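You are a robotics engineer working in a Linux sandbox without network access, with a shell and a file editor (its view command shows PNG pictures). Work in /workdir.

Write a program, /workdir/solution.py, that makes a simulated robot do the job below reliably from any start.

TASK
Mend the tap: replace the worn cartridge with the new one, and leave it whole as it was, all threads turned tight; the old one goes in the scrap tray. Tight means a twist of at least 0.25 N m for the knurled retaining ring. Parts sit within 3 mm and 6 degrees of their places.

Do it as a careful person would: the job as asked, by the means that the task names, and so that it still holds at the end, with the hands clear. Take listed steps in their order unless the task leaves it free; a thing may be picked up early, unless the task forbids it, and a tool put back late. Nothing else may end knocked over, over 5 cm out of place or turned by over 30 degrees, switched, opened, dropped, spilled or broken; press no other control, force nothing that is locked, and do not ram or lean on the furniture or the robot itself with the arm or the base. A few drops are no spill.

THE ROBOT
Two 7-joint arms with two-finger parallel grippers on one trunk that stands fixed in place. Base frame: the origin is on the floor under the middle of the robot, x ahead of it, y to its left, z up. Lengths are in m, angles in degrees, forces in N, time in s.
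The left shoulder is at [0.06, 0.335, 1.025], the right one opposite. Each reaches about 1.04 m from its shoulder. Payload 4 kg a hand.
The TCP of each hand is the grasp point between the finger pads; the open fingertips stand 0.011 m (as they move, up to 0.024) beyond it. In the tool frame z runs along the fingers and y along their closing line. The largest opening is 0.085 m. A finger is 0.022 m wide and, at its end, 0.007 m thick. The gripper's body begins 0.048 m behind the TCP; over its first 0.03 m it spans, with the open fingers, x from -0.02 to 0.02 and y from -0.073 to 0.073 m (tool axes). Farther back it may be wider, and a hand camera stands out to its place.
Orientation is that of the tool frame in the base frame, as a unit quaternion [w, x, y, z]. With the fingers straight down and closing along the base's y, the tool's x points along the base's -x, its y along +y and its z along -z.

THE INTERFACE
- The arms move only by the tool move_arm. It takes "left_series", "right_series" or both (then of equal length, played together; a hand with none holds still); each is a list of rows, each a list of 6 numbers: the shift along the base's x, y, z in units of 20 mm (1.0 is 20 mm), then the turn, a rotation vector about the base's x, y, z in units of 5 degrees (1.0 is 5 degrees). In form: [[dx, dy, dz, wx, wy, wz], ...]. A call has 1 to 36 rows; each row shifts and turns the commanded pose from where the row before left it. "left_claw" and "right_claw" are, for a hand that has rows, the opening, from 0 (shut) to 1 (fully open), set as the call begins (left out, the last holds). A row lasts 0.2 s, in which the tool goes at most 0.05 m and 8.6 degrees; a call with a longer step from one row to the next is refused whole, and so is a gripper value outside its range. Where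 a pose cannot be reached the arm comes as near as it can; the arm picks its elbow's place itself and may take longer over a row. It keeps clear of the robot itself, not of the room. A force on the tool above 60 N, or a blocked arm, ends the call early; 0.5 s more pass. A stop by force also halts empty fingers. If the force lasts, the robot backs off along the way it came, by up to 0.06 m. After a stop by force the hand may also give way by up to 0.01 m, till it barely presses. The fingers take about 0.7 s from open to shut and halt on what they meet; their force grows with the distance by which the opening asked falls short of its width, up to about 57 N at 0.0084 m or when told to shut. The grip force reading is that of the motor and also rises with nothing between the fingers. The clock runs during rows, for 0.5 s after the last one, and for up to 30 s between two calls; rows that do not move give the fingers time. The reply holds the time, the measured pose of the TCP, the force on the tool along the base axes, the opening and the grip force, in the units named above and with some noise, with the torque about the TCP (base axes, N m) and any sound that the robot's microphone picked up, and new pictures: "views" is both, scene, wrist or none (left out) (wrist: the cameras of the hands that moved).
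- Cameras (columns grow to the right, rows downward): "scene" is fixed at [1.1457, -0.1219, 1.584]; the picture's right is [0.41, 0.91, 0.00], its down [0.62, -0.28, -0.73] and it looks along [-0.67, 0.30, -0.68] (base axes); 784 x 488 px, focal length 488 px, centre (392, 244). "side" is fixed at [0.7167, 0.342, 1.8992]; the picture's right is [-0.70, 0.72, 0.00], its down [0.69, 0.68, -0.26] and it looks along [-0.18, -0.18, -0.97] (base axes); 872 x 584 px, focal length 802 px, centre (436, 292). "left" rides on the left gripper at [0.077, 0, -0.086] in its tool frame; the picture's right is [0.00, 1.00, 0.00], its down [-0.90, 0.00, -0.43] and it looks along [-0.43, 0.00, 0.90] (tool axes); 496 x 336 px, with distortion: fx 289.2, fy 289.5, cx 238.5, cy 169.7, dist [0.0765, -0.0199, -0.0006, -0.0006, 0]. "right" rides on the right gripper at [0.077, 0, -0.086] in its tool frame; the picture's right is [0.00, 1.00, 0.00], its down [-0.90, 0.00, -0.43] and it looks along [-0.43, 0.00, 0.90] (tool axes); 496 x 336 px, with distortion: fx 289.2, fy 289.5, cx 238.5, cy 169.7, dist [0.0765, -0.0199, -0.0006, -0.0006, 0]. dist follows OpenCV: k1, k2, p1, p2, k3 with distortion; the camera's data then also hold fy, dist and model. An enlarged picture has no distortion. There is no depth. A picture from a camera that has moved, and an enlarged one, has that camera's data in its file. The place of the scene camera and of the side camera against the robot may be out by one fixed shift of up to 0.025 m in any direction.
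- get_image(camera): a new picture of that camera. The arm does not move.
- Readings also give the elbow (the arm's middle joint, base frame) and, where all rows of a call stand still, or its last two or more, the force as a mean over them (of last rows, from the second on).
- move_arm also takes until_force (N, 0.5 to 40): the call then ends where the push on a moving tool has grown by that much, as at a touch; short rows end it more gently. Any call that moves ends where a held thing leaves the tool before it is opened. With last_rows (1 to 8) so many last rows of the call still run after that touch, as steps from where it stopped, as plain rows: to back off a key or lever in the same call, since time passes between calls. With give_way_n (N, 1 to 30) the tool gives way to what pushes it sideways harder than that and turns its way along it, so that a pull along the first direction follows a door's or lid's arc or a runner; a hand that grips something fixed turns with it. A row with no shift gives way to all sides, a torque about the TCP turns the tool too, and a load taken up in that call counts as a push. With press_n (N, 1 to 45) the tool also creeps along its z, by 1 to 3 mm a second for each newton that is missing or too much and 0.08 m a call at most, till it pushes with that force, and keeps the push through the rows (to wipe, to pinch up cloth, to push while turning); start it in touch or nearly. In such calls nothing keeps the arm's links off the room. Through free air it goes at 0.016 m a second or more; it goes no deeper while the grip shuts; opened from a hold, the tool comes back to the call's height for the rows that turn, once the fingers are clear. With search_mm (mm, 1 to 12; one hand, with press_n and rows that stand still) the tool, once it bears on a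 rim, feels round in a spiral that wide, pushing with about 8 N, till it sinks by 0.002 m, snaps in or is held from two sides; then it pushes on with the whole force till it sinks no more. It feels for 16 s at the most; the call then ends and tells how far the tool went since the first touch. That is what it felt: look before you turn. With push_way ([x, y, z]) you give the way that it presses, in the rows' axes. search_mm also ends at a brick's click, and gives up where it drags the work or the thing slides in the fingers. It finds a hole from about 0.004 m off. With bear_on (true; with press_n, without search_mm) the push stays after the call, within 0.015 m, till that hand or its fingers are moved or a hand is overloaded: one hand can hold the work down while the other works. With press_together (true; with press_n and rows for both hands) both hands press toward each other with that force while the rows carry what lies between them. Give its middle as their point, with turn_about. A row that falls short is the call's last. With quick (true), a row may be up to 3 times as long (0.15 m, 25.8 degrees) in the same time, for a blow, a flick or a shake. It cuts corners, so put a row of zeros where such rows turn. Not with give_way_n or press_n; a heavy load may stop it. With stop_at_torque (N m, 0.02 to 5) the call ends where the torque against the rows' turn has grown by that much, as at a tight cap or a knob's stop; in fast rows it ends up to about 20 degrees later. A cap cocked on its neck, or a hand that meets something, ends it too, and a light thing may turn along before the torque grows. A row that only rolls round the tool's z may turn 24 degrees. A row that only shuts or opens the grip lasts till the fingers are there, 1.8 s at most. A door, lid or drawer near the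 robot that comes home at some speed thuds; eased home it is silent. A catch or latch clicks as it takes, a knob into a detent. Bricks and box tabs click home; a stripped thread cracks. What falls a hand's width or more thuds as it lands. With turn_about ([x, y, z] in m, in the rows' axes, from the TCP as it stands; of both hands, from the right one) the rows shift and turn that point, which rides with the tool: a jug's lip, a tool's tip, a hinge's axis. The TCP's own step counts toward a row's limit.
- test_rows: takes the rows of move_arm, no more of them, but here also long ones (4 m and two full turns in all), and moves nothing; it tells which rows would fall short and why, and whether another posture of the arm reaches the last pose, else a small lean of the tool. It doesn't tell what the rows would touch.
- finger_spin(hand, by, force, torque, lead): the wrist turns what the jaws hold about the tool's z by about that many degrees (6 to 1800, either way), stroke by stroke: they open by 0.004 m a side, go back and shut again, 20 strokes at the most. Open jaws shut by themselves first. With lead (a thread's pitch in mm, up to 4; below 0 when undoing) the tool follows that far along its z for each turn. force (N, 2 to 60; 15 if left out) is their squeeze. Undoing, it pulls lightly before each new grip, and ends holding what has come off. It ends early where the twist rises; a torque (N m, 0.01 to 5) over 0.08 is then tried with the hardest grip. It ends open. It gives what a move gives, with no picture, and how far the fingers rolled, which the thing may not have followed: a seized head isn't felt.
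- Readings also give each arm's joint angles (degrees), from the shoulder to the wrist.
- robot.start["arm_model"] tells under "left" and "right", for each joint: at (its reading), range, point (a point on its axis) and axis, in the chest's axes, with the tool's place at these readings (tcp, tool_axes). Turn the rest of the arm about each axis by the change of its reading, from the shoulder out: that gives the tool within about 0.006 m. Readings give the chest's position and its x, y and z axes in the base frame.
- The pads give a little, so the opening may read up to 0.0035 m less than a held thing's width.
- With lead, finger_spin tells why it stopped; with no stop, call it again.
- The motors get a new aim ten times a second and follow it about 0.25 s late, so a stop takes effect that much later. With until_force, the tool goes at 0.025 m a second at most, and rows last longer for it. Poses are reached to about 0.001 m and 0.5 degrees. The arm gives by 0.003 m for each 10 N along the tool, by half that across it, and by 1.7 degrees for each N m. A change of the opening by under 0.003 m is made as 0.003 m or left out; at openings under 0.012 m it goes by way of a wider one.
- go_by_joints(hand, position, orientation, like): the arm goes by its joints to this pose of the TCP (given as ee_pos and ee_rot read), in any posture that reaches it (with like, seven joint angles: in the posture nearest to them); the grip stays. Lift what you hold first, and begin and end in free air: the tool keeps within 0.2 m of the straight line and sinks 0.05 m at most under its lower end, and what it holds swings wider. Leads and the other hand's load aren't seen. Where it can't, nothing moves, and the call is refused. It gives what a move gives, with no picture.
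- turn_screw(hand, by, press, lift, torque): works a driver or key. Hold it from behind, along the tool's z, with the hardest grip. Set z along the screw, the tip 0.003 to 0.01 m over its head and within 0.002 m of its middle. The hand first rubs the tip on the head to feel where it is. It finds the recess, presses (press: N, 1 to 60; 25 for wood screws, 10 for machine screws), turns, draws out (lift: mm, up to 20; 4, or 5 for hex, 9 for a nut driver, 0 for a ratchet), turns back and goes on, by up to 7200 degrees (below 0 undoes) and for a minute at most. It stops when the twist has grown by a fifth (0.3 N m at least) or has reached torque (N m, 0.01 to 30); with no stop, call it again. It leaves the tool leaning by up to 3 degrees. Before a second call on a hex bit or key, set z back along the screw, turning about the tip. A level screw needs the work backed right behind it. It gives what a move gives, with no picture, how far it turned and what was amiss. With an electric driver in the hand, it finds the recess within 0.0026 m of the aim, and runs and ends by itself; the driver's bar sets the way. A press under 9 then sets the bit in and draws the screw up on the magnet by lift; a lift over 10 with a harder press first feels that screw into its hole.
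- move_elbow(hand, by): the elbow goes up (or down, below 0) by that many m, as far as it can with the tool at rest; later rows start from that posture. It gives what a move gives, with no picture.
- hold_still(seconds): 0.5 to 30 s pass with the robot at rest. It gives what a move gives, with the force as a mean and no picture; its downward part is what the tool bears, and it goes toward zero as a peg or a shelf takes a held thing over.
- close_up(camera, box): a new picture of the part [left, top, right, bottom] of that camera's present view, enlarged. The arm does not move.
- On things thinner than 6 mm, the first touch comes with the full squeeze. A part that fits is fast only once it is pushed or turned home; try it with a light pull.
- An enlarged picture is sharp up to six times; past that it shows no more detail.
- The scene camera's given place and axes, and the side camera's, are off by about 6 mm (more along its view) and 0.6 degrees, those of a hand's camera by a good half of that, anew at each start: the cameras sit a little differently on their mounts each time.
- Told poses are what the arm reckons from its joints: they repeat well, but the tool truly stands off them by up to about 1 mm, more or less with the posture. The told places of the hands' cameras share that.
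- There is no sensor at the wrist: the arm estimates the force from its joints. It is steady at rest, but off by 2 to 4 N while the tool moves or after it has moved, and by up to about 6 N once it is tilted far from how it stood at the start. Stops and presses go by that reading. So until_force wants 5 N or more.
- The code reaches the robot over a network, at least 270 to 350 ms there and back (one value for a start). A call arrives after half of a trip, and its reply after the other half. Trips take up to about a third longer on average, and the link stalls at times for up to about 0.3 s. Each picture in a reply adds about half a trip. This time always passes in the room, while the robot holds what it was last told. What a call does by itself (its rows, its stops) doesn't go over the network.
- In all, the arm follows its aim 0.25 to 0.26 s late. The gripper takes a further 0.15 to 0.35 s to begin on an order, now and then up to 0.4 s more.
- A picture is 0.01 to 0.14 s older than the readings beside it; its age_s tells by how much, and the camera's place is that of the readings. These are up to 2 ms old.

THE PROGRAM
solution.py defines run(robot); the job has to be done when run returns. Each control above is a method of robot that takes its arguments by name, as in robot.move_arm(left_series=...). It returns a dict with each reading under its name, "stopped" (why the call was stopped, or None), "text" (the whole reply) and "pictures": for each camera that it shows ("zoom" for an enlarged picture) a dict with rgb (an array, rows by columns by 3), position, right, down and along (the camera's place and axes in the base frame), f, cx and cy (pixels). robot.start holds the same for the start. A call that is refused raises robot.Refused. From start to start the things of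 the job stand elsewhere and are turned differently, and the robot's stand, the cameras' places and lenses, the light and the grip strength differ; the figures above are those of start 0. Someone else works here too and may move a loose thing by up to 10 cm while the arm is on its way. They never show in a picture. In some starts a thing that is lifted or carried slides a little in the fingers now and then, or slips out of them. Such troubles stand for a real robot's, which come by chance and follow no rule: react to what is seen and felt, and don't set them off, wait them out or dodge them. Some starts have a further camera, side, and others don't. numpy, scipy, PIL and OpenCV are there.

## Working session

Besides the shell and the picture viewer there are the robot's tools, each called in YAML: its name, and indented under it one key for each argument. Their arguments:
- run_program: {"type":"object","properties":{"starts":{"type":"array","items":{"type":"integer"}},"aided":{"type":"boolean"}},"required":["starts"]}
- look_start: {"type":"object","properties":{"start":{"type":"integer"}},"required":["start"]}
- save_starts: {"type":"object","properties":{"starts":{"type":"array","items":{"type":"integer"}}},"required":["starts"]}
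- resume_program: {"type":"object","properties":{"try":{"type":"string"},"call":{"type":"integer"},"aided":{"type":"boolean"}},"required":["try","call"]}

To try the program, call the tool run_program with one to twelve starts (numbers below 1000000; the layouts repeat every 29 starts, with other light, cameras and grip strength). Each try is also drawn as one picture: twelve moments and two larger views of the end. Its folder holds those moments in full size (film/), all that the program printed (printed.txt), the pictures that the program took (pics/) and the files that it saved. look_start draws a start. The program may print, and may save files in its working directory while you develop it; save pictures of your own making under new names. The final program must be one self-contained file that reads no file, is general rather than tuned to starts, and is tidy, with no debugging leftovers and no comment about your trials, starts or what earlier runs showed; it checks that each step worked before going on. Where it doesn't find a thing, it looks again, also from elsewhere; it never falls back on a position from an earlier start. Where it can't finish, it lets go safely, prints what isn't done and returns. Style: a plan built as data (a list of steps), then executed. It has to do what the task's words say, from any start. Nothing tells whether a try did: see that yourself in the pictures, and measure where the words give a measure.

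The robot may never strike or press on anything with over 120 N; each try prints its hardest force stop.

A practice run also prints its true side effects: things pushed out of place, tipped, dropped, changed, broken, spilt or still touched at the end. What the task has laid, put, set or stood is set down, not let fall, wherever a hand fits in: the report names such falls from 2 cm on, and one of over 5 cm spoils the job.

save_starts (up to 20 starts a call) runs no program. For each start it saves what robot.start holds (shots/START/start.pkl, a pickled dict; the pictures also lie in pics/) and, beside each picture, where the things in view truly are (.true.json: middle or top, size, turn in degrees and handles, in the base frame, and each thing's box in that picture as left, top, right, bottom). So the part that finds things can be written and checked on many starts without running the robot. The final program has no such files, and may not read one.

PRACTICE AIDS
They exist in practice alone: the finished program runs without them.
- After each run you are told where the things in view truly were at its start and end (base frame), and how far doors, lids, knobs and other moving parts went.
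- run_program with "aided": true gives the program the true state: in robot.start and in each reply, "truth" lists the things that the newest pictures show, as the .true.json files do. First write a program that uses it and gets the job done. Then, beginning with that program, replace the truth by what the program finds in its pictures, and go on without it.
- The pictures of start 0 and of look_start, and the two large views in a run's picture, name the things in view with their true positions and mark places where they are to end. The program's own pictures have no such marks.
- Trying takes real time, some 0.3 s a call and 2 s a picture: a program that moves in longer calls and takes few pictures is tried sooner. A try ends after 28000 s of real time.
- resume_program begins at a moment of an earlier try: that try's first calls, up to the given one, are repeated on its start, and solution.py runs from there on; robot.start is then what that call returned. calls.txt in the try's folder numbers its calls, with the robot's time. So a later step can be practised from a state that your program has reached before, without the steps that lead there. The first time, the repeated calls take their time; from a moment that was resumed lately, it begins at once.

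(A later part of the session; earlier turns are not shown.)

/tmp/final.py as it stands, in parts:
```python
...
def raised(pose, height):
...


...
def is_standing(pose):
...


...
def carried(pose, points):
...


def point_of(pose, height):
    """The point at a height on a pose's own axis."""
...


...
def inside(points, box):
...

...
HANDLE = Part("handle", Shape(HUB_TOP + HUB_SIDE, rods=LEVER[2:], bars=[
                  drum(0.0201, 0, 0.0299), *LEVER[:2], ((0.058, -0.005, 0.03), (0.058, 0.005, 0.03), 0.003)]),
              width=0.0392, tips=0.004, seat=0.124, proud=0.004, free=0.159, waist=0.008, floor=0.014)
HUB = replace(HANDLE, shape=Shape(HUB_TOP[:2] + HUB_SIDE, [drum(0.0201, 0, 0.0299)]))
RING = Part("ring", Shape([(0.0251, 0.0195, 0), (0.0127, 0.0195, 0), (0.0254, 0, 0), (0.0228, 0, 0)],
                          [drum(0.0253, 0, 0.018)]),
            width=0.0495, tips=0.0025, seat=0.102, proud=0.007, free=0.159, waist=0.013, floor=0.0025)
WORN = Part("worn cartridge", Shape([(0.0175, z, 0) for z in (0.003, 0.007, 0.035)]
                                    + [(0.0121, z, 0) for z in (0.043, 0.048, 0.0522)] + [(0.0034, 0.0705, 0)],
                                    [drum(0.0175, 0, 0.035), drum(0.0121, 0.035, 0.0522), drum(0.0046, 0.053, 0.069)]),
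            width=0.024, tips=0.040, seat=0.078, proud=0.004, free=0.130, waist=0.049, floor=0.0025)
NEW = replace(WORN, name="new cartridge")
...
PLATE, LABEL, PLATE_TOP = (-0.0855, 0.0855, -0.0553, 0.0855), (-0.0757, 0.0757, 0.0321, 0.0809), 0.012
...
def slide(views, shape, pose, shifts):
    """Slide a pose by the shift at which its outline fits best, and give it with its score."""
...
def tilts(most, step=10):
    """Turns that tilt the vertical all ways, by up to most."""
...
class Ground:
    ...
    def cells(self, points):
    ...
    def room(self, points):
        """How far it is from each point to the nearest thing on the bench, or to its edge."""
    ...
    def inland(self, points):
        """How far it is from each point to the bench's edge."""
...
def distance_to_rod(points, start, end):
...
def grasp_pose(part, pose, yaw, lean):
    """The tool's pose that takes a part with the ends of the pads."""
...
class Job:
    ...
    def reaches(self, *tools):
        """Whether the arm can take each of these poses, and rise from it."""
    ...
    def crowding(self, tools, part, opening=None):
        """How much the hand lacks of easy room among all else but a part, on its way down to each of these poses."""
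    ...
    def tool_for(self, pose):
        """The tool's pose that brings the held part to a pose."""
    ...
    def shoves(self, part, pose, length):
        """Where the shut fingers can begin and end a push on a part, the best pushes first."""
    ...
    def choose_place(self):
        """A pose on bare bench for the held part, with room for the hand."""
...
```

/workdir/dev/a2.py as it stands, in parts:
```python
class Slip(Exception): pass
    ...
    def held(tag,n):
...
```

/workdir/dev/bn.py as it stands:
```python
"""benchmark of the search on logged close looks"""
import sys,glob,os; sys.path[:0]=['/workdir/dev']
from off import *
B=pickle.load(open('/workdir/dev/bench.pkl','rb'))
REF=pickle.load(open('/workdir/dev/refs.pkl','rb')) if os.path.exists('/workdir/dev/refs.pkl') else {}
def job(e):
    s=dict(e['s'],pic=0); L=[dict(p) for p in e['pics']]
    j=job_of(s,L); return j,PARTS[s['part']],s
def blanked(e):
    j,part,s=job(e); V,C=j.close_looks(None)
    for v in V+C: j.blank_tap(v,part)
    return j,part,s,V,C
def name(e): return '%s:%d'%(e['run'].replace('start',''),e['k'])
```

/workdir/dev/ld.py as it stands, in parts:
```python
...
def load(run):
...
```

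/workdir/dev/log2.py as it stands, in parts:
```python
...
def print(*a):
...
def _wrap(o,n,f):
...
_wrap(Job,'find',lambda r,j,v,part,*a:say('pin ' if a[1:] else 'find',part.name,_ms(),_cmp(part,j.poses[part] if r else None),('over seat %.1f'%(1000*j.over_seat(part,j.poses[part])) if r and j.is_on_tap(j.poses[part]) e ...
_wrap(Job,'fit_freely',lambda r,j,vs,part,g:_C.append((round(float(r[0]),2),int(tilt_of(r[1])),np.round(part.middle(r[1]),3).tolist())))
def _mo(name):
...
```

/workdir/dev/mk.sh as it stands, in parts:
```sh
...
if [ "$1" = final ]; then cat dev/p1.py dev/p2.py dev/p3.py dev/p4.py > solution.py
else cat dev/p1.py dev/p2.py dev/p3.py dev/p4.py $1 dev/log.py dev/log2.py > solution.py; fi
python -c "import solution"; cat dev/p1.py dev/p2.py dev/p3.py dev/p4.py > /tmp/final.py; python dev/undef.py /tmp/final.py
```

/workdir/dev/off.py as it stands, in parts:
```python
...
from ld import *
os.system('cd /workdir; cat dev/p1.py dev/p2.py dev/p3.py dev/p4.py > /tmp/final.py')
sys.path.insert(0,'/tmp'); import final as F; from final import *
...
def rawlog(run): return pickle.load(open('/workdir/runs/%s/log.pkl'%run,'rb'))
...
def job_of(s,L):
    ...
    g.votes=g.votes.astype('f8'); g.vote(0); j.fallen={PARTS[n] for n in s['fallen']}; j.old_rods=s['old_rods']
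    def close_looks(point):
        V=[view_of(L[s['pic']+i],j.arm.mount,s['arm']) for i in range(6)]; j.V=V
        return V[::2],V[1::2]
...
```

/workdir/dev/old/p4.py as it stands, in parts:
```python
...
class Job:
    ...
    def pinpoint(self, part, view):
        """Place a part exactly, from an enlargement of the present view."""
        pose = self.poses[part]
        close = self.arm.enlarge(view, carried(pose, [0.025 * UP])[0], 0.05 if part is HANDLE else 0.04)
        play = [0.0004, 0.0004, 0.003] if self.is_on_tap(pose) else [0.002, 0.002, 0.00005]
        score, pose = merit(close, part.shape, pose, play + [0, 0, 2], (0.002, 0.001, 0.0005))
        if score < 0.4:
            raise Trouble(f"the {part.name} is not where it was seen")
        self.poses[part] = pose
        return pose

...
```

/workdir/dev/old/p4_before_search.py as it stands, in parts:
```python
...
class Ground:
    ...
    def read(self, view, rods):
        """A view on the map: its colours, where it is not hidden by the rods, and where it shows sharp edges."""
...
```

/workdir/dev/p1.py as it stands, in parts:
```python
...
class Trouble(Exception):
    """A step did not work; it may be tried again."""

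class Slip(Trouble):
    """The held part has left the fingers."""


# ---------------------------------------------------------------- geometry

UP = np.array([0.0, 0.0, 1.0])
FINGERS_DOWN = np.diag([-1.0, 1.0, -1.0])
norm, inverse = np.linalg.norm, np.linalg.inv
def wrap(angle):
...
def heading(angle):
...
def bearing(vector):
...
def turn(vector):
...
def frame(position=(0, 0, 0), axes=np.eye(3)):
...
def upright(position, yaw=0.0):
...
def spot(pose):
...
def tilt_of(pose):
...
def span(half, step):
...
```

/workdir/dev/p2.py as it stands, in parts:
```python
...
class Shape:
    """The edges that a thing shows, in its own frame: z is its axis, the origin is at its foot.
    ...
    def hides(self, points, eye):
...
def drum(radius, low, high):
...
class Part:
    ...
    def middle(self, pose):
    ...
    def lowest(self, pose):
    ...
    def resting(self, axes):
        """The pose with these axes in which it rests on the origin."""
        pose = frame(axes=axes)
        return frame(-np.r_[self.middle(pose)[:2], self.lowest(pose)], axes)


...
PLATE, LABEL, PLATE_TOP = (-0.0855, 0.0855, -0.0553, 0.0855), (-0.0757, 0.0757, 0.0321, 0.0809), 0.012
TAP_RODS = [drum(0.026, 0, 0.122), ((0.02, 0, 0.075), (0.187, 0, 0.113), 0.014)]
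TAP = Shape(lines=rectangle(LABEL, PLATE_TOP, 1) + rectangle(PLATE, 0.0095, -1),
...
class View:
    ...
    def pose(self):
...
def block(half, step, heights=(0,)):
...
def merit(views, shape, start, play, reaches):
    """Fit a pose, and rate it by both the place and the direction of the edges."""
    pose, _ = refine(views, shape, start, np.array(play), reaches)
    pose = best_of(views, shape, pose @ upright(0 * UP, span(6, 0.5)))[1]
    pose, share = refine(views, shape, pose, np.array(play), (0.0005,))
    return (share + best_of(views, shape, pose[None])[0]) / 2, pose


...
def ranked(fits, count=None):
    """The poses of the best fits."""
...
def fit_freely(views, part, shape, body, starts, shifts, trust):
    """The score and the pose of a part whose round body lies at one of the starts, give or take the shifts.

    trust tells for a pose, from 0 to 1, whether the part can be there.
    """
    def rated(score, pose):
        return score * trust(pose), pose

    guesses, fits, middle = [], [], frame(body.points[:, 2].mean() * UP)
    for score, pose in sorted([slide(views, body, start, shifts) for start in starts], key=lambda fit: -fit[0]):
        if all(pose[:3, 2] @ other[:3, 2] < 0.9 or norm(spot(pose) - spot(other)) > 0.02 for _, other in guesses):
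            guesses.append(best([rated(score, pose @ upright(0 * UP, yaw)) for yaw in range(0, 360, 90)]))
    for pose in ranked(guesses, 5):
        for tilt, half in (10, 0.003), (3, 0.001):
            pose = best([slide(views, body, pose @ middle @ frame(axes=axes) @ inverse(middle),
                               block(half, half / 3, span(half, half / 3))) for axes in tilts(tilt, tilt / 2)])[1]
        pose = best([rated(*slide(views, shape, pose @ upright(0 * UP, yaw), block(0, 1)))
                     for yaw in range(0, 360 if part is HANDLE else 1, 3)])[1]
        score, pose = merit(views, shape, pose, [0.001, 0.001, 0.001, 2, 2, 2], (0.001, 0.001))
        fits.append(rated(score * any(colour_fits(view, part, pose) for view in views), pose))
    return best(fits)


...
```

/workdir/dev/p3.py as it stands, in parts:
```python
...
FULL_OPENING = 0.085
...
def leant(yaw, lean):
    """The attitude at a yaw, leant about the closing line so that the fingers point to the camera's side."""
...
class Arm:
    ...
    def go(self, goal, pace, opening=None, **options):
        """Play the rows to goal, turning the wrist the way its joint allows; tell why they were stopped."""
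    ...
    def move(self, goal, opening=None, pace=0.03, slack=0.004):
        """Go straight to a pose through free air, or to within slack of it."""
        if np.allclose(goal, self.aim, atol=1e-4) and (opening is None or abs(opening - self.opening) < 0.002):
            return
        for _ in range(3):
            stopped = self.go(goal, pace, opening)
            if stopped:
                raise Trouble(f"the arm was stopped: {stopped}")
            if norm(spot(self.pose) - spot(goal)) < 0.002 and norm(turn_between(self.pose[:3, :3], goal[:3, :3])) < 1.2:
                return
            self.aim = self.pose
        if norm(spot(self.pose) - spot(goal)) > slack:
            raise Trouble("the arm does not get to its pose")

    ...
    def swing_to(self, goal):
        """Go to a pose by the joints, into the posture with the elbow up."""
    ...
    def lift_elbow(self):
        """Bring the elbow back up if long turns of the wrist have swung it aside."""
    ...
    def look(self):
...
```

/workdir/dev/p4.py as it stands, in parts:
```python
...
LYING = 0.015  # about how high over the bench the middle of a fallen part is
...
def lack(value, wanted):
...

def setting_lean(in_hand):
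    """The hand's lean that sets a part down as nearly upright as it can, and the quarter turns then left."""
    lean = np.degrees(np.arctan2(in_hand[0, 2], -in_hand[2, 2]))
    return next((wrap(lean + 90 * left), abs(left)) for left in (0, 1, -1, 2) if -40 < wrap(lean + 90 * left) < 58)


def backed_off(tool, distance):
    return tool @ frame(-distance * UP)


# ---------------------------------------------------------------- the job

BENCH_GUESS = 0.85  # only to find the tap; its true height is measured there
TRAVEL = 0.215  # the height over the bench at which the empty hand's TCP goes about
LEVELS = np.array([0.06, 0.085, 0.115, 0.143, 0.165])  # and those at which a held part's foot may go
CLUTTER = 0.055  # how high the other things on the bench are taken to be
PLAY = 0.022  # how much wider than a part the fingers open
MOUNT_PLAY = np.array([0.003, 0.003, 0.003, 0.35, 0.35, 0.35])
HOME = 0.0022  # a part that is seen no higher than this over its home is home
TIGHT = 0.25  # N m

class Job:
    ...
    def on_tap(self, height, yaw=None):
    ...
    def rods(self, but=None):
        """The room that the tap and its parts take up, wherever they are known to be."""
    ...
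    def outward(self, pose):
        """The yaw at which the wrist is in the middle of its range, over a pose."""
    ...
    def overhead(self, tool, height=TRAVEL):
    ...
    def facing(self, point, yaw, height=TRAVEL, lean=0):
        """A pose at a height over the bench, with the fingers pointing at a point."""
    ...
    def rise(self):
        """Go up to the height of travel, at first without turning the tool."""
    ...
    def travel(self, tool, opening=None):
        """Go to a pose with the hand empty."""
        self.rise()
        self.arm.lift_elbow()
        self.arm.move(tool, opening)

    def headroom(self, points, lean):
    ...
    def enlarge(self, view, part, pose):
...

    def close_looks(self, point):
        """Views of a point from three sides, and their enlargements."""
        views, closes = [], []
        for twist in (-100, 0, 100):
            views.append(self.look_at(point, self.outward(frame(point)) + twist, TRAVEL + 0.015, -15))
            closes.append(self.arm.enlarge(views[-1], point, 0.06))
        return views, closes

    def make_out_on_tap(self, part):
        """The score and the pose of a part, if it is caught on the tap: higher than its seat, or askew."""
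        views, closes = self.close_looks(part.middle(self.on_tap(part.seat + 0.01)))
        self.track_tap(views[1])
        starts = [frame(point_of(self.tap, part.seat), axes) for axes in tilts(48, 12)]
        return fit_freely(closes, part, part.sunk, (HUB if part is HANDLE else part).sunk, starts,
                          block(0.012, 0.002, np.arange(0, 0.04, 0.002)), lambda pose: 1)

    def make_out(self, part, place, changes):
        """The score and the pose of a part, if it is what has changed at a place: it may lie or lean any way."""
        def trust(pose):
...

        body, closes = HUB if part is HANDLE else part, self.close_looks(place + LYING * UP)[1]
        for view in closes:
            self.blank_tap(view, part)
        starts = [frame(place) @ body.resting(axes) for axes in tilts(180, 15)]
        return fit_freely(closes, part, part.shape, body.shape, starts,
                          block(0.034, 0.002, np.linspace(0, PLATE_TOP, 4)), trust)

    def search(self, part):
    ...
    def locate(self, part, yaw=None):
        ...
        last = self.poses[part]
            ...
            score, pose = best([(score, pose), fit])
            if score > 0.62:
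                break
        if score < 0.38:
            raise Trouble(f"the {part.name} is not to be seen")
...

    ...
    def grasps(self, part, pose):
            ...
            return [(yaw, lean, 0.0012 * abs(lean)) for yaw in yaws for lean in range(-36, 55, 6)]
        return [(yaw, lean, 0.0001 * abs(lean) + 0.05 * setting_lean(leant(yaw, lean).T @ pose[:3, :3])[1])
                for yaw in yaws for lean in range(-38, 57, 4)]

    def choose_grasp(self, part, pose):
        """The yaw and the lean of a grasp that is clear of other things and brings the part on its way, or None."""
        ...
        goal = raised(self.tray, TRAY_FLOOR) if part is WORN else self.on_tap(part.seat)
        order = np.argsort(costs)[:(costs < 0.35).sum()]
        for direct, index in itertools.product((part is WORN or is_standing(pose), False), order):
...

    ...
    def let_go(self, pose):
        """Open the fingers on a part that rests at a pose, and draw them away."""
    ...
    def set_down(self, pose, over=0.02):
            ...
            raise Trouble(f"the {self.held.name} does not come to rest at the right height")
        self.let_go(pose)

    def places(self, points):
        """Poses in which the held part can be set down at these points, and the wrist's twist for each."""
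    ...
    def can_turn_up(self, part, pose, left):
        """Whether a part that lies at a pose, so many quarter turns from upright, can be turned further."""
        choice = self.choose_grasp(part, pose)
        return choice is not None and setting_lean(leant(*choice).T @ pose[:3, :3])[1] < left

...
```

View /tmp/v/m.png

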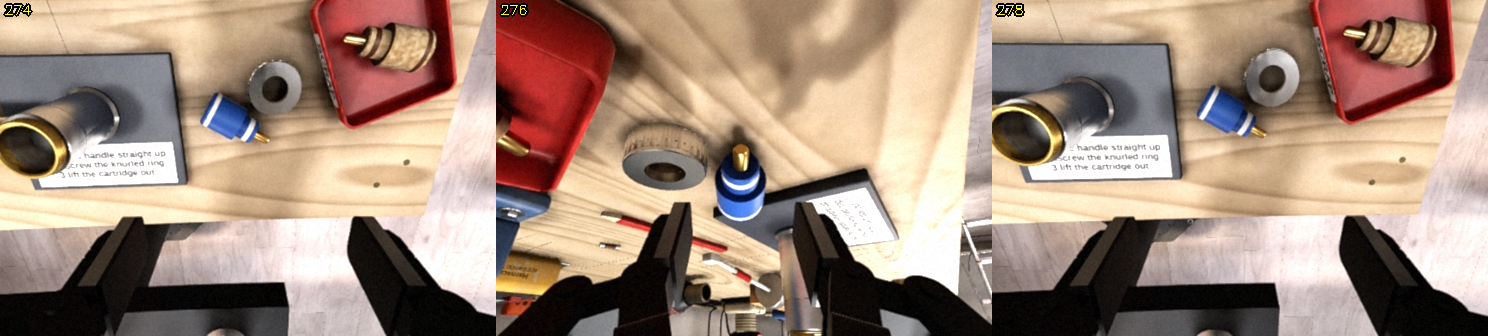

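```bash
cd /workdir && python - <<'E'
def edit(path,pairs):
    s=open(path).read()
    for a,b in pairs:
        assert s.count(a)==1,(path,s.count(a),a)
        s=s.replace(a,b)
    open(path,'w').write(s)
edit('dev/p2.py',[
('''pose @ upright(0 * UP, span(6, 0.5)))[1]''','''pose @ upright(0 * UP, span(6 * abs(pose[2, 2]), 0.5)))[1]'''),
('''TAP_RODS = [drum(0.026, 0, 0.122), ((0.02, 0, 0.075), (0.187, 0, 0.113), 0.014)]''',
'''TAP_RODS = [drum(0.026, 0, 0.122), ((0.02, 0, 0.075), (0.178, 0, 0.111), 0.014),
            ((0.175, 0, 0.111), (0.178, 0, 0.086), 0.012)]'''),
('''        return frame(-np.r_[self.middle(pose)[:2], self.lowest(pose)], axes)
''','''        return frame(-self.footing(pose), axes)

    def footing(self, pose):
        return np.r_[self.middle(pose)[:2], self.lowest(pose)]

    def settled(self, pose):
        """The pose into which it tips, onto an end or onto its side, when it is let go."""
        hinge = heading(bearing(pose[:3, 2]) + 90)
        axes = turn((90 * round(tilt_of(pose) / 90) - tilt_of(pose)) * hinge) @ pose[:3, :3]
        return frame(self.footing(pose)) @ self.resting(axes)
'''),
])
edit('dev/p1.py',[
('''class Slip(Trouble):
    """The held part has left the fingers."""
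''','''class Slip(Trouble):
    """The held part has left the fingers."""


class Shortfall(Trouble):
    """The arm has not got to its pose."""
''')])
edit('dev/p3.py',[
('raise Trouble("the arm does not get to its pose")','raise Shortfall("the arm does not get to its pose")'),
])
s=open('dev/p4.py').read()
edit('dev/p4.py',[
(s[s.index('def setting_lean('):s.index('def backed_off(')],'''def setting_lean(in_hand):
    """The hand's lean that sets a part down as nearly upright as it can, and the quarter turns then left.

    The part may still be tilted a little at that lean, as far as it rights itself; that tilt is given too.
    """
    lean = np.degrees(np.arctan2(in_hand[0, 2], -in_hand[2, 2]))
    for left, slack in (0, 20), (1, 8), (-1, 8), (2, 8):
        wanted = wrap(lean + 90 * left)
        given = np.clip(wanted, -32, 48)
        if abs(wanted - given) <= slack:
            break
    return given, abs(left), abs(wanted - given)


def turning_cost(in_hand):
    _, left, tilt = setting_lean(in_hand)
    return 0.12 * left + 0.0008 * tilt


'''),
('''0.0001 * abs(lean) + 0.05 * setting_lean(leant(yaw, lean).T @ pose[:3, :3])[1])''','''0.0001 * abs(lean) + turning_cost(leant(yaw, lean).T @ pose[:3, :3]))'''),
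('''        order = np.argsort(costs)[:(costs < 0.35).sum()]''','''        order = np.argsort(costs)[:(costs < 0.45).sum()]'''),
('''        self.let_go(pose)

    def places''','''        self.let_go(self.held.settled(pose))

    def places'''),
('''        choice = self.choose_grasp(part, pose)
        return choice is not None and setting_lean''','''        pose = part.settled(pose)
        choice = self.choose_grasp(part, pose)
        return choice is not None and setting_lean'''),
('''        """Go to a pose with the hand empty."""
        self.rise()
        self.arm.lift_elbow()
        self.arm.move(tool, opening)
''','''        """Go to a pose with the hand empty; by the joints, if the wrist comes to a stop on the straight way."""
        self.rise()
        self.arm.lift_elbow()
        try:
            self.arm.move(tool, opening)
        except Shortfall:
            self.arm.move(self.overhead(self.arm.aim, TRAVEL + 0.07), slack=0.1)
            self.arm.swing_to(self.overhead(tool, TRAVEL + 0.07))
            self.arm.move(tool, opening)
'''),
(s[s.index('    def close_looks('):s.index('    def make_out_on_tap(')],'''    def close_looks(self, part, point):
        """Views of a point from three sides on which little is in the way, and their enlargements."""
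        def drawback(twists):
            return sum(hidden[twist] for twist in twists) + 0.006 * lack(np.diff(twists), 100).sum()

        things, eye = Shape(rods=self.rods(part)), inverse(self.old_views[0].tool) @ self.old_views[0].pose
        tools = {twist: self.facing(point, self.outward(frame(point)) + twist, TRAVEL + 0.015, -15)
                 for twist in range(-120, 121, 20)}
        hidden = {twist: things.hides(point + block(0.02, 0.01), spot(tool @ eye)).mean()
                  for twist, tool in tools.items()}
        views, closes = [], []
        for twist in min(itertools.combinations(sorted(tools), 3), key=drawback):
            self.travel(tools[twist], FULL_OPENING)
            views.append(self.arm.look())
            closes.append(self.arm.enlarge(views[-1], point, 0.065))
        return views, closes

'''),
('self.close_looks(part.middle(self.on_tap(part.seat + 0.01)))','self.close_looks(part, part.middle(self.on_tap(part.seat + 0.01)))'),
('self.close_looks(place + LYING * UP)[1]','self.close_looks(part, place + LYING * UP)[1]'),
('block(0.034, 0.002, np.linspace(0, PLATE_TOP, 4))','block(0.044, 0.002, np.linspace(0, PLATE_TOP, 4))'),
('if score > 0.62:','if score > 0.55:'),('if score < 0.38:','if score < 0.4:'),
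])
edit('dev/off.py',[('def close_looks(point):','def close_looks(*a):')])
edit('dev/log2.py',[('''_wrap(Job,'fit_freely',lambda r,j,vs,part,g:_C.append((round(float(r[0]),2),int(tilt_of(r[1])),np.round(part.middle(r[1]),3).tolist())))''','''_wrap(None,'merit',lambda r,*a:_C.append((round(float(r[0]),2),int(tilt_of(r[1])),np.round(spot(r[1]),3).tolist())))''')])
E
sh dev/mk.sh final | tail -4
(python /tmp/e2.py 0 hand > /tmp/o0 2>&1 &  sleep 2; python /tmp/e2.py 1 hand > /tmp/o1 2>&1; wait); sort /tmp/o0 /tmp/o1 | awk '$4<60 || $6>0.3'; python dev/off.py 032_start39:4,9,12 032_start35:2 032_start42:14
```

```text
unused local middle in measure_tap
unused globals ['run']
unused methods []
long lines []
hand 032_35:0   d  12 | 0.49 err   3 | T m 0.49 st 0.40 low  -2 | F m 0.28 st 0.32 low  -3 | 0 17s
hand 032_35:1   d  38 | 0.27 err  37 | T -                      | F m 0.27 st 0.21 low   3 | - 17s
hand 032_35:5   d  44 | 0.28 err  37 | T m 0.24 st 0.27 low  -3 | F m 0.28 st 0.30 low   7 | 3 17s
hand 032_39:0   d  21 | 0.61 err   0 | T m 0.61 st 0.56 low  11 | F m 0.40 st 0.44 low  15 | 0 16s
hand 032_39:1   d  19 | 0.54 err   1 | T m 0.54 st 0.48 low  -2 | F m 0.27 st 0.29 low  -3 | 0 17s
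hand 032_39:13  d  17 | 0.45 err   4 | T m 0.45 st 0.35 low  -2 | F m 0.30 st 0.29 low   8 | 0 17s
hand 032_39:16  d  37 | 0.31 err  35 | T -                      | F m 0.32 st 0.28 low  10 | - 14s
hand 032_39:2   d  32 | 0.59 err   1 | T m 0.59 st 0.48 low  -2 | F m 0.33 st 0.32 low  -2 | 0 17s
hand 032_39:29  d  13 | 0.45 err   3 | T m 0.45 st 0.36 low  -2 | F m 0.33 st 0.31 low  13 | 0 14s
hand 032_39:31  d 346 | 0.32 err 349 | T -                      | F m 0.32 st 0.26 low   7 | - 16s
hand 032_40:0   d  17 | 0.58 err   2 | T m 0.58 st 0.44 low  -0 | F m 0.34 st 0.34 low  -5 | 0 15s
hand 032_40:1   d  33 | 0.64 err   1 | T m 0.64 st 0.46 low   0 | F m 0.44 st 0.35 low  -4 | 0 16s
hand 032_42:0   d  19 | 0.58 err   1 | T m 0.58 st 0.53 low  -1 | F m 0.34 st 0.36 low  -3 | 0 17s
hand 032_42:1   d   6 | 0.57 err   1 | T m 0.57 st 0.44 low  -2 | F m 0.32 st 0.30 low  -2 | 0 18s
hand 032_42:2   d  45 | 0.54 err   1 | T m 0.54 st 0.41 low  -2 | F m 0.25 st 0.26 low  -3 | 3 17s
hand 032_42:9   d   2 | 0.47 err   0 | T m 0.47 st 0.43 low  -2 | F m 0.32 st 0.30 low  -1 | 0 17s
hand 032_45:0   d  20 | 0.67 err   1 | T m 0.67 st 0.57 low  -1 | F m 0.42 st 0.49 low   1 | 0 16s
hand 032_45:1   d  20 | 0.60 err   3 | T m 0.60 st 0.50 low  -1 | F m 0.31 st 0.32 low  -3 | 0 19s
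hand 032_45:19  d  24 | 0.47 err   2 | T m 0.47 st 0.47 low  -2 | F m 0.32 st 0.34 low   8 | 0 16s
hand 032_45:2   d  31 | 0.55 err   2 | T m 0.55 st 0.48 low  -1 | F m 0.33 st 0.30 low  -1 | 0 19s
hand 032_45:20  d  29 | 0.31 err  21 | T -                      | F m 0.31 st 0.38 low  -5 | - 16s
hand 032_45:23  d  16 | 0.59 err   2 | T m 0.59 st 0.47 low  -1 | F m 0.37 st 0.39 low  -3 | 0 17s
hand 032_45:24  d  37 | 0.30 err  11 | T -                      | F m 0.30 st 0.38 low  -1 | - 16s
hand 032_45:26  d  66 | 0.32 err   7 | T -                      | F m 0.32 st 0.31 low  -0 | - 18s
hand 032_45:27  d   6 | 0.47 err   2 | T m 0.47 st 0.48 low  -2 | F m 0.28 st 0.37 low  -3 | 0 18s
hand 032_45:29  d  44 | 0.45 err   5 | T -                      | F m 0.56 st 0.46 low  -5 | - 17s
hand 032_45:35  d  16 | 0.28 err  35 | T -                      | F m 0.34 st 0.37 low  -5 | - 18s
hand 032_45:40  d  37 | 0.26 err  37 | T -                      | F m 0.27 st 0.33 low  -3 | - 16s
hand 032_45:5   d  22 | 0.54 err   1 | T m 0.54 st 0.48 low  -1 | F m 0.28 st 0.30 low  -3 | 0 18s
hand 032_45:6   d  29 | 0.61 err   2 | T m 0.61 st 0.48 low  -1 | F m 0.30 st 0.31 low  -3 | 0 18s
hand 032_45:9   d  17 | 0.53 err   4 | T m 0.53 st 0.50 low  -3 | F m 0.33 st 0.35 low  -4 | 0 17s
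032_start39 4 on_tap ring 0.30 (was 0.29) tilt 6 [-110.0, 21.0, 106.0] 0 2s []
032_start39 9 on_tap ring 0.32 (was 0.31) tilt 8 [-87.0, 16.0, 107.0] 180 2s []
032_start39 12 on_tap handle 0.69 (was 0.68) tilt 50 [0.0, -1.0, 0.0] 50 6s []
032_start35 2 on_tap handle 0.23 (was 0.29) tilt 33 [15.0, -98.0, 132.0] 90 6s []
032_start42 14 on_tap ring 0.33 (was 0.31) tilt 32 [-169.0, 13.0, 104.0] 8 3s []
```

```bash
cd /workdir && cat > /tmp/d1.py <<'E'
import sys; sys.path[:0]=['/workdir/dev']
from bn import *
for e in B:
    if name(e) in sys.argv[1:]:
        j,part,s,V,C=blanked(e); ref=REF.get(name(e),REF['032_45:35']); place=s['place']
        fits=[slide(C,HUB.shape,frame(place)@HUB.resting(a),block(0.044,0.002,np.linspace(0,PLATE_TOP,4))) for a in tilts(180,15)]
        fits.sort(key=lambda f:-f[0]); ch=s['changes'].astype('f4')
        print(name(e),'ref',round(slide(C,HUB.shape,ref,block(0,1))[0],2),np.round(ref[:3,2],2),np.round(point_of(ref,.017)-place,3),[v.clear.mean().round(2) for v in C])
        for sc,p in fits[:8]: print('  %.2f'%sc,'tilt %.0f dot %.2f'%(tilt_of(p),p[:3,2]@ref[:3,2]),np.round((point_of(p,.017)-point_of(ref,.017))*1000),'new %.2f'%ch[j.ground.cells(carried(p,HUB.shape.points))].mean())
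E
python /tmp/d1.py 032_45:35 032_45:20 032_45:24
```

```text
032_45:20 ref 0.37 [-0.74  0.67 -0.01] [0.031 0.041 0.018] [np.float32(0.99), np.float32(0.99), np.float32(0.99)]
  0.35 tilt 90 dot 1.00 [-25. -32.   2.] new 0.88
  0.35 tilt 105 dot 0.96 [-25. -34.   4.] new 0.85
  0.31 tilt 90 dot -1.00 [-26. -34.   2.] new 0.89
  0.30 tilt 75 dot -0.97 [-24. -34.   6.] new 0.87
  0.30 tilt 75 dot -0.93 [-26. -36.   6.] new 0.86
  0.29 tilt 90 dot 0.95 [-27. -34.   6.] new 0.88
  0.29 tilt 120 dot 0.87 [-29. -29.   6.] new 0.89
  0.29 tilt 105 dot 0.96 [-27. -31.   4.] new 0.89
032_45:24 ref 0.31 [-0.73  0.68  0.02] [0.037 0.049 0.019] [np.float32(0.99), np.float32(0.99), np.float32(0.99)]
  0.35 tilt 105 dot 0.95 [-27. -36.   3.] new 0.87
  0.34 tilt 90 dot 1.00 [-27. -34.   1.] new 0.90
  0.31 tilt 75 dot -0.96 [-24. -35.   5.] new 0.88
  0.30 tilt 90 dot -1.00 [-24. -35.   1.] new 0.89
  0.29 tilt 75 dot -0.92 [-30. -39.   5.] new 0.87
  0.29 tilt 90 dot 0.95 [-29. -36.   5.] new 0.90
  0.28 tilt 120 dot 0.85 [-31. -30.   5.] new 0.92
  0.28 tilt 105 dot 0.95 [-27. -32.   3.] new 0.89
032_45:35 ref 0.42 [-0.73  0.68  0.02] [0.013 0.001 0.019] [np.float32(0.99), np.float32(0.99), np.float32(0.99)]
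  0.36 tilt 90 dot 1.00 [-27. -34.   1.] new 0.90
  0.33 tilt 105 dot 0.95 [-25. -36.   3.] new 0.87
  0.32 tilt 90 dot -1.00 [ 2. -1.  1.] new 0.87
  0.32 tilt 75 dot -0.96 [-24. -37.   5.] new 0.87
  0.29 tilt 105 dot 0.95 [-27. -34.   3.] new 0.88
  0.29 tilt 90 dot 0.95 [-27. -34.   1.] new 0.92
  0.28 tilt 75 dot -0.92 [-26. -37.   5.] new 0.89
  0.27 tilt 90 dot -0.95 [-22. -35.  13.] new 0.89
```

```bash
cd /workdir && python - <<'E'
s=open('dev/p4.py').read()
a='''        starts = [frame(place) @ body.resting(axes) for axes in tilts(180, 15)]
        return fit_freely(closes, part, part.shape, body.shape, starts,
                          block(0.044, 0.002, np.linspace(0, PLATE_TOP, 4)), trust)
'''
b='''        starts = np.concatenate([frame(place + block(0.03, 0.03)) @ body.resting(axes) for axes in tilts(180, 15)])
        return fit_freely(closes, part, part.shape, body.shape, starts,
                          block(0.014, 0.002, np.linspace(0, PLATE_TOP, 4)), trust)
'''
assert a in s
open('dev/p4.py','w').write(s.replace(a,b))
s=open('dev/p2.py').read()
a='''    for score, pose in sorted([slide(views, body, start, shifts) for start in starts], key=lambda fit: -fit[0]):
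'''
b='''    for score, pose in sorted([slide(views, body, start, shifts) for start in starts], key=lambda fit: -fit[0])[:300]:
'''
assert a in s
open('dev/p2.py','w').write(s.replace(a,b).replace('ranked(guesses, 5)','ranked(guesses, 6)'))
E
(python /tmp/e2.py 0 > /tmp/o0 2>&1 &  sleep 2; python /tmp/e2.py 1 > /tmp/o1 2>&1; wait); sort /tmp/o0 /tmp/o1 | awk '($1=="hand" && $4<60) || ($4>60 && $6>0.3) || ($4<60 && $6<0.64)'
```

```text
Still running in the background as job /tmp/bash_jobs.1000/d021bd6483c5 (pid 3618).
```

```bash
cat /tmp/bash_jobs.1000/d021bd6483c5/stdout
```

```text
hand 032_35:0   d  12 | 0.49 err   3 | T m 0.49 st 0.40 low  -2 | F m 0.28 st 0.32 low  -3 | 0 21s
hand 032_35:1   d  38 | 0.48 err   1 | T m 0.48 st 0.42 low  -2 | F m 0.29 st 0.25 low  -4 | 1 19s
hand 032_35:5   d  44 | 0.33 err   8 | T -                      | F m 0.33 st 0.31 low  -1 | - 21s
hand 032_39:0   d  21 | 0.61 err   0 | T m 0.61 st 0.56 low  11 | F m 0.40 st 0.44 low  15 | 0 19s
hand 032_39:1   d  19 | 0.54 err   1 | T m 0.54 st 0.48 low  -2 | F m 0.27 st 0.29 low  -3 | 0 18s
hand 032_39:13  d  17 | 0.45 err   4 | T m 0.45 st 0.35 low  -2 | F m 0.35 st 0.27 low   1 | 2 20s
hand 032_39:16  d  37 | 0.31 err  35 | T -                      | F m 0.32 st 0.28 low  10 | - 19s
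hand 032_39:2   d  32 | 0.59 err   1 | T m 0.59 st 0.48 low  -2 | F m 0.33 st 0.32 low  -2 | 0 19s
hand 032_39:29  d  13 | 0.45 err   3 | T m 0.45 st 0.36 low  -2 | F m 0.35 st 0.27 low   0 | 2 18s
hand 032_40:0   d  17 | 0.58 err   2 | T m 0.58 st 0.44 low  -0 | F m 0.34 st 0.34 low  -5 | 0 20s
hand 032_40:1   d  33 | 0.64 err   1 | T m 0.64 st 0.46 low   0 | F m 0.44 st 0.35 low  -4 | 0 20s
hand 032_42:0   d  19 | 0.58 err   1 | T m 0.58 st 0.53 low  -1 | F m 0.34 st 0.36 low  -3 | 0 19s
hand 032_42:1   d   6 | 0.57 err   1 | T m 0.57 st 0.44 low  -2 | F m 0.32 st 0.30 low  -2 | 0 19s
hand 032_42:2   d  45 | 0.54 err   1 | T m 0.54 st 0.41 low  -2 | F m 0.26 st 0.25 low  -4 | 0 18s
hand 032_42:9   d   2 | 0.47 err   0 | T m 0.47 st 0.43 low  -2 | F m 0.32 st 0.30 low  -1 | 0 20s
hand 032_45:0   d  20 | 0.67 err   1 | T m 0.67 st 0.57 low  -1 | F m 0.42 st 0.49 low   1 | 0 16s
hand 032_45:1   d  20 | 0.60 err   3 | T m 0.60 st 0.50 low  -1 | F m 0.31 st 0.32 low  -3 | 0 15s
hand 032_45:19  d  24 | 0.47 err   2 | T m 0.47 st 0.47 low  -2 | F m 0.33 st 0.37 low  -4 | 0 18s
hand 032_45:2   d  31 | 0.55 err   2 | T m 0.55 st 0.48 low  -1 | F m 0.33 st 0.30 low  -1 | 0 16s
hand 032_45:20  d  29 | 0.52 err   2 | T m 0.52 st 0.47 low  -2 | F m 0.31 st 0.33 low  -3 | 0 19s
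hand 032_45:23  d  16 | 0.59 err   2 | T m 0.59 st 0.47 low  -1 | F m 0.37 st 0.39 low  -3 | 0 18s
hand 032_45:24  d  37 | 0.39 err  12 | T -                      | F m 0.39 st 0.39 low  -1 | - 18s
hand 032_45:26  d  66 | 0.35 err   4 | T m 0.35 st 0.35 low   0 | F m 0.26 st 0.28 low   4 | 1 16s
hand 032_45:27  d   6 | 0.47 err   2 | T m 0.47 st 0.48 low  -2 | F m 0.31 st 0.36 low  -2 | 0 16s
hand 032_45:29  d  44 | 0.45 err   5 | T -                      | F m 0.56 st 0.46 low  -5 | - 16s
hand 032_45:35  d  16 | 0.59 err   1 | T m 0.59 st 0.47 low  -1 | F m 0.31 st 0.36 low  -3 | 1 21s
hand 032_45:40  d  37 | 0.39 err   8 | T -                      | F m 0.40 st 0.39 low  -3 | - 20s
hand 032_45:5   d  22 | 0.54 err   1 | T m 0.54 st 0.48 low  -1 | F m 0.28 st 0.30 low  -3 | 0 16s
hand 032_45:6   d  29 | 0.60 err   1 | T m 0.60 st 0.49 low  -1 | F m 0.30 st 0.31 low  -3 | 0 16s
hand 032_45:9   d  17 | 0.53 err   4 | T m 0.53 st 0.50 low  -3 | F m 0.33 st 0.35 low  -4 | 0 17s
worn 031_38:4   d  64 | 0.39 err  28 | T -                      | F m 0.39 st 0.33 low   3 | - 18s
```

```bash
cd /workdir && cat > dev/pl.py <<'E'
"""offline: recovery planning from random fallen poses"""
import sys; sys.path[:0]=['/workdir/dev']
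from off import *
import collections
rg=np.random.default_rng(int(sys.argv[1])); N=int(sys.argv[2]); stats=collections.Counter()
J=[]
for run in ('032_start35','032_start38','032_start39','032_start40','032_start42','032_start45','031_start44'):
    st=pickle.load(open(f'/workdir/runs/{run}/states.pkl','rb')); L=rawlog(run)[:1]
    for step,part in (('put_aside handle',HANDLE),('put_aside ring',RING),('scrap worn cartridge',WORN),('set_on new cartridge',NEW)):
        s=next((s for k,s in sorted(st.items()) if s['step']==step),None)
        if s: J.append((run,s,L,part))
def hold(j,part,pose,tool):
    j.held=part; j.in_hand=inverse(tool)@pose; j.arm.reply=dict(j.arm.reply); n=j.arm.name
    j.arm.reply[n+'_ee_pos']=spot(tool); j.arm.reply[n+'_ee_rot']=np.roll(Rotation.from_matrix(tool[:3,:3]).as_quat(),1)
for i in range(N):
    run,s,L,part=J[rg.integers(len(J))]; j=job_of(s,L); j.fallen=set()
    tilt=rg.choice({HANDLE:[0,90,90,180,180],RING:[0,0,180,180,90]}.get(part,[0,90,90,90]))
    axes=turn(rg.uniform(0,360)*UP)@turn([tilt,0,0])@turn((rg.choice([-11.5,191.5]) if tilt==90 else 0)*UP)
    while True:
        uv=rg.normal([0,0,0],[0.11,0.07,0]); p=carried(j.tap,[uv])[0]; pose=frame(p)@part.resting(axes)
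        P=carried(pose,part.shape.points); loc=carried(inverse(j.tap),P); onp=inside(loc,PLATE)
        if onp.any():
            if not inside(uv,PLATE): continue
            pose=raised(pose,PLATE_TOP); P=P+PLATE_TOP*UP
        elif j.ground.inland(P).min()<0.005 or (j.ground.room(P)[~j.ground.under_tap[j.ground.cells(P)]]<=0).any(): continue
        if min((distance_to_rod(P,a,b)-r).min() for a,b,r in j.rods(part))>0.001: break
    out=[]; t=time.time()
    for k in range(7):
        j.poses[part]=pose; j.held=None; c=j.choose_grasp(part,pose)
        if c is None:
            push=next((p for p in j.shoves(part,pose,0.06) if j.reaches(*p)),None)
            if push is None: out.append('STUCK'); break
            pose=frame((spot(push[1])-spot(push[0]))*0.8)@pose; out.append('shove'); continue
        tool=grasp_pose(part,pose,*c); out.append('g%d(%.2f)'%(c[1],j.crowding(tool[None],part)[0]))
        if is_standing(pose) or part is WORN: break
        hold(j,part,pose,tool)
        try: pl=j.choose_place()
        except Trouble as e: out.append('NOPLACE'); break
        out.append('p%.0f(%.2f)'%(tilt_of(pl),j.crowding(j.tool_for(pl)[None],part)[0])); pose=part.settled(pl)
    else: out.append('LONG')
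    print(run[-2:],part.name[:4],tilt,np.round(uv[:2],2),' '.join(out),'%.0fs'%(time.time()-t),flush=True)
E
(timeout 550 python dev/pl.py 0 70 > /tmp/o0 2>&1 &  sleep 2; timeout 550 python dev/pl.py 1 70 > /tmp/o1 2>&1; wait); cat /tmp/o0 /tmp/o1 | wc -l;  cat /tmp/o0 /tmp/o1 | awk '$3!=0 && $2!="worn" || /shove|STUCK|\(0\.[1-9]/' | sort -k2,3 | cut -c1-150
```

```text
140
39 hand 0 [-0.04  0.01] g-18(0.10) 0s
35 hand 180 [-0.06  0.06] g50(0.07) p98(0.00) g-22(0.03) p20(0.00) g0(0.00) 1s
35 hand 180 [-0.07  0.01] g-6(0.04) p180(0.00) g54(0.00) p94(0.00) g-22(0.03) p20(0.00) g0(0.00) 1s
35 hand 180 [0.06 0.  ] g-2(0.14) p180(0.00) g54(0.00) p94(0.00) g-22(0.03) p20(0.00) g0(0.00) 1s
35 hand 180 [0.21 0.08] g50(0.02) p98(0.00) g-22(0.03) p20(0.00) g0(0.00) 0s
38 hand 180 [-0.04  0.06] g-34(0.04) p98(0.03) g38(0.03) p90(0.00) g54(0.00) p4(0.00) g6(0.01) 5s
38 hand 180 [-0.12  0.08] g50(0.08) p98(0.01) g-30(0.08) p12(0.00) g6(0.01) 5s
38 hand 180 [-0.14  0.11] g50(0.05) p98(0.03) g38(0.03) p20(0.00) g12(0.00) 9s
38 hand 180 [0.02 0.08] g50(0.06) p98(0.01) g-30(0.08) p12(0.00) g6(0.01) 5s
38 hand 180 [0.07 0.03] shove STUCK 1s
39 hand 180 [ 0.04 -0.05] shove shove shove shove shove shove shove LONG 2s
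40 hand 180 [-0.11 -0.04] g-2(0.02) p180(0.00) g54(0.02) p94(0.00) g-22(0.04) p20(0.00) g0(0.00) 1s
42 hand 180 [-0.07  0.04] g50(0.07) p98(0.00) g-22(0.06) p20(0.00) g0(0.00) 0s
42 hand 180 [-0.12 -0.09] g50(0.06) p98(0.01) g-26(0.05) p16(0.00) g0(0.00) 0s
42 hand 180 [0.05 0.06] g50(0.06) p98(0.00) g-22(0.06) p20(0.00) g0(0.00) 0s
45 hand 180 [ 0.03 -0.05] shove shove STUCK 2s
45 hand 180 [ 0.12 -0.1 ] shove shove shove shove shove shove shove LONG 11s
45 hand 180 [-0.11 -0.22] g50(0.02) p98(0.02) g38(0.01) p20(0.03) g0(0.01) 1s
35 hand 90 [ 0.08 -0.02] shove shove shove shove shove shove shove LONG 2s
35 hand 90 [-0.11 -0.05] g22(0.01) p90(0.00) g-26(0.02) p16(0.00) g0(0.00) 0s
35 hand 90 [0.01 0.08] g46(0.07) p12(0.00) g0(0.00) 0s
35 hand 90 [0.08 0.02] shove shove shove shove g-22(0.10) p20(0.00) g0(0.00) 2s
38 hand 90 [-0.06 -0.01] g10(0.14) p90(0.00) g38(0.01) p20(0.00) g12(0.00) 2s
39 hand 90 [0.12 0.1 ] g-26(0.07) p16(0.00) g0(0.00) 0s
40 hand 90 [ 0.08 -0.04] shove shove shove STUCK 1s
40 hand 90 [-0.03  0.07] g-26(0.06) p16(0.00) g0(0.00) 0s
40 hand 90 [-0.18  0.11] g-22(0.03) p20(0.00) g0(0.01) 0s
42 hand 90 [ 0.06 -0.05] shove STUCK 1s
42 hand 90 [ 0.15 -0.09] g2(0.00) p90(0.00) g38(0.02) p20(0.01) g0(0.00) 0s
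42 hand 90 [-0.08 -0.02] g-22(0.09) p20(0.00) g0(0.00) 0s
42 hand 90 [-0.19  0.01] g38(0.05) p20(0.00) g0(0.01) 0s
44 hand 90 [-0.05  0.05] g38(0.08) p20(0.00) g0(0.01) 0s
44 hand 90 [0.08 0.05] shove shove STUCK 2s
45 hand 90 [-0.    0.06] g26(0.06) p90(0.00) g-22(0.00) p20(0.02) g6(0.00) 0s
45 hand 90 [-0.04 -0.09] g6(0.00) p90(0.00) g-22(0.00) p20(0.02) g12(0.00) 0s
38 new  90 [ 0.07 -0.09] g30(0.09) p90(0.01) g-22(0.07) p20(0.00) g0(0.01) 1s
38 new  90 [ 0.08 -0.01] STUCK 0s
38 new  90 [ 0.08 -0.12] g10(0.05) p90(0.01) g38(0.04) p20(0.00) g0(0.01) 1s
38 new  90 [-0.15 -0.05] shove g-22(0.07) p20(0.00) g0(0.01) 0s
38 new  90 [0.04 0.02] shove STUCK 1s
38 new  90 [0.14 0.02] shove STUCK 0s
38 new  90 [0.2  0.01] g42(0.01) p16(0.00) g0(0.01) 0s
39 new  90 [ 0.04 -0.05] shove shove shove shove STUCK 2s
39 new  90 [ 0.1  -0.08] g-2(0.00) p90(0.01) g-22(0.02) p20(0.00) g0(0.00) 1s
39 new  90 [-0.01  0.06] shove shove g-18(0.08) p90(0.02) g-22(0.03) p20(0.00) g0(0.00) 1s
39 new  90 [-0.05 -0.01] shove shove g-6(0.05) p90(0.01) g-22(0.02) p20(0.00) g0(0.00) 1s
40 new  90 [-0.07  0.08] g-18(0.05) p90(0.00) g38(0.01) p20(0.00) g6(0.00) 6s
40 new  90 [0.01 0.08] g-26(0.04) p16(0.00) g6(0.00) 0s
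40 new  90 [0.02 0.06] g46(0.09) p12(0.00) g6(0.00) 0s
40 new  90 [0.03 0.05] shove STUCK 0s
40 new  90 [0.08 0.03] shove STUCK 0s
42 new  90 [ 0.07 -0.11] g18(0.02) p90(0.00) g-22(0.02) p20(0.01) g6(0.00) 1s
42 new  90 [ 0.21 -0.07] shove g-22(0.07) p20(0.01) g6(0.00) 1s
42 new  90 [-0.    0.07] g34(0.09) p90(0.01) g-22(0.02) p20(0.01) g6(0.00) 0s
42 new  90 [-0.03 -0.27] g38(0.01) p20(0.00) g6(0.00) 0s
42 new  90 [-0.06  0.04] g54(0.06) p4(0.00) g6(0.00) 0s
42 new  90 [-0.06 -0.02] g-38(0.07) p4(0.00) g0(0.00) 0s
42 new  90 [-0.08  0.01] g46(0.11) p90(0.01) g-22(0.01) p20(0.01) g6(0.00) 1s
45 new  90 [ 0.03 -0.05] shove shove STUCK 2s
45 new  90 [-0.03 -0.04] shove g34(0.07) p90(0.03) g-22(0.10) p20(0.00) g0(0.00) 0s
45 new  90 [-0.07 -0.01] g-22(0.08) p90(0.02) g-22(0.02) p20(0.00) g0(0.00) 0s
45 new  90 [0.01 0.11] g38(0.10) p20(0.01) g0(0.00) 0s
38 ring 0 [ 0.12 -0.05] g0(0.33) 0s
42 ring 0 [ 0.07 -0.04] g-6(0.11) 0s
45 ring 0 [ 0.03 -0.05] shove g0(0.32) 1s
38 ring 180 [ 0.08 -0.05] g2(0.07) p180(0.00) g50(0.04) p98(0.02) g-22(0.04) p20(0.03) g6(0.00) 1s
38 ring 180 [ 0.23 -0.08] g14(0.01) p180(0.00) g54(0.04) p94(0.02) g-22(0.04) p20(0.03) g6(0.00) 1s
38 ring 180 [0.01 0.09] g50(0.08) p98(0.02) g-22(0.04) p20(0.03) g6(0.00) 0s
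38 ring 180 [0.13 0.04] g50(0.08) p98(0.02) g-22(0.04) p20(0.03) g6(0.00) 0s
39 ring 180 [ 0.04 -0.04] g-14(0.12) p180(0.00) g50(0.03) p98(0.02) g38(0.08) p20(0.03) g0(0.01) 1s
39 ring 180 [ 0.06 -0.02] shove shove STUCK 1s
39 ring 180 [-0.01  0.08] g50(0.09) p98(0.02) g38(0.04) p20(0.03) g0(0.01) 0s
39 ring 180 [-0.14 -0.04] g50(0.03) p98(0.02) g38(0.04) p20(0.03) g0(0.01) 1s
40 ring 180 [ 0.05 -0.04] g-10(0.10) p180(0.01) g-34(0.10) p98(0.00) g-34(0.02) p8(0.00) g0(0.00) 1s
40 ring 180 [ 0.15 -0.05] g-14(0.02) p180(0.01) g54(0.11) p94(0.00) g42(0.01) p16(0.00) g0(0.00) 1s
42 ring 180 [ 0.1  -0.08] g2(0.01) p180(0.00) g54(0.07) p94(0.03) g38(0.04) p20(0.03) g0(0.00) 1s
42 ring 180 [0.14 0.07] g50(0.06) p98(0.03) g38(0.04) p20(0.03) g0(0.00) 0s
42 ring 180 [0.15 0.04] g50(0.04) p98(0.03) g38(0.04) p20(0.03) g0(0.00) 0s
45 ring 180 [ 0.12 -0.06] g54(0.17) p94(0.04) g-22(0.01) p20(0.05) g0(0.01) 1s
45 ring 180 [0.07 0.01] shove STUCK 1s
38 ring 90 [ 0.15 -0.09] g10(0.03) p90(0.00) g38(0.02) p20(0.01) g0(0.01) 1s
38 ring 90 [0.07 0.01] g6(0.30) p90(0.01) g-22(0.02) p20(0.03) g6(0.00) 2s
39 ring 90 [0.16 0.03] shove STUCK 0s
42 ring 90 [-0.08 -0.09] g-10(0.04) p90(0.00) g38(0.04) p20(0.03) g0(0.00) 0s
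39 worn 90 [ 0.2  -0.04] shove g-6(0.05) 0s
40 worn 90 [ 0.04 -0.04] shove shove shove g0(0.09) 1s
40 worn 90 [ 0.08 -0.05] shove shove STUCK 1s
40 worn 90 [-0.07  0.  ] g30(0.10) 0s
40 worn 90 [0.03 0.05] shove shove shove shove shove shove shove LONG 2s
40 worn 90 [0.04 0.03] shove STUCK 1s
40 worn 90 [0.04 0.04] g42(0.16) 0s
42 worn 90 [ 0.06 -0.03] shove shove STUCK 1s
42 worn 90 [ 0.06 -0.08] shove shove shove shove shove shove shove LONG 2s
42 worn 90 [-0.06  0.01] g36(0.13) 0s
42 worn 90 [0.12 0.05] g24(0.10) 0s
45 worn 90 [-0.05  0.02] g-18(0.29) 0s
```

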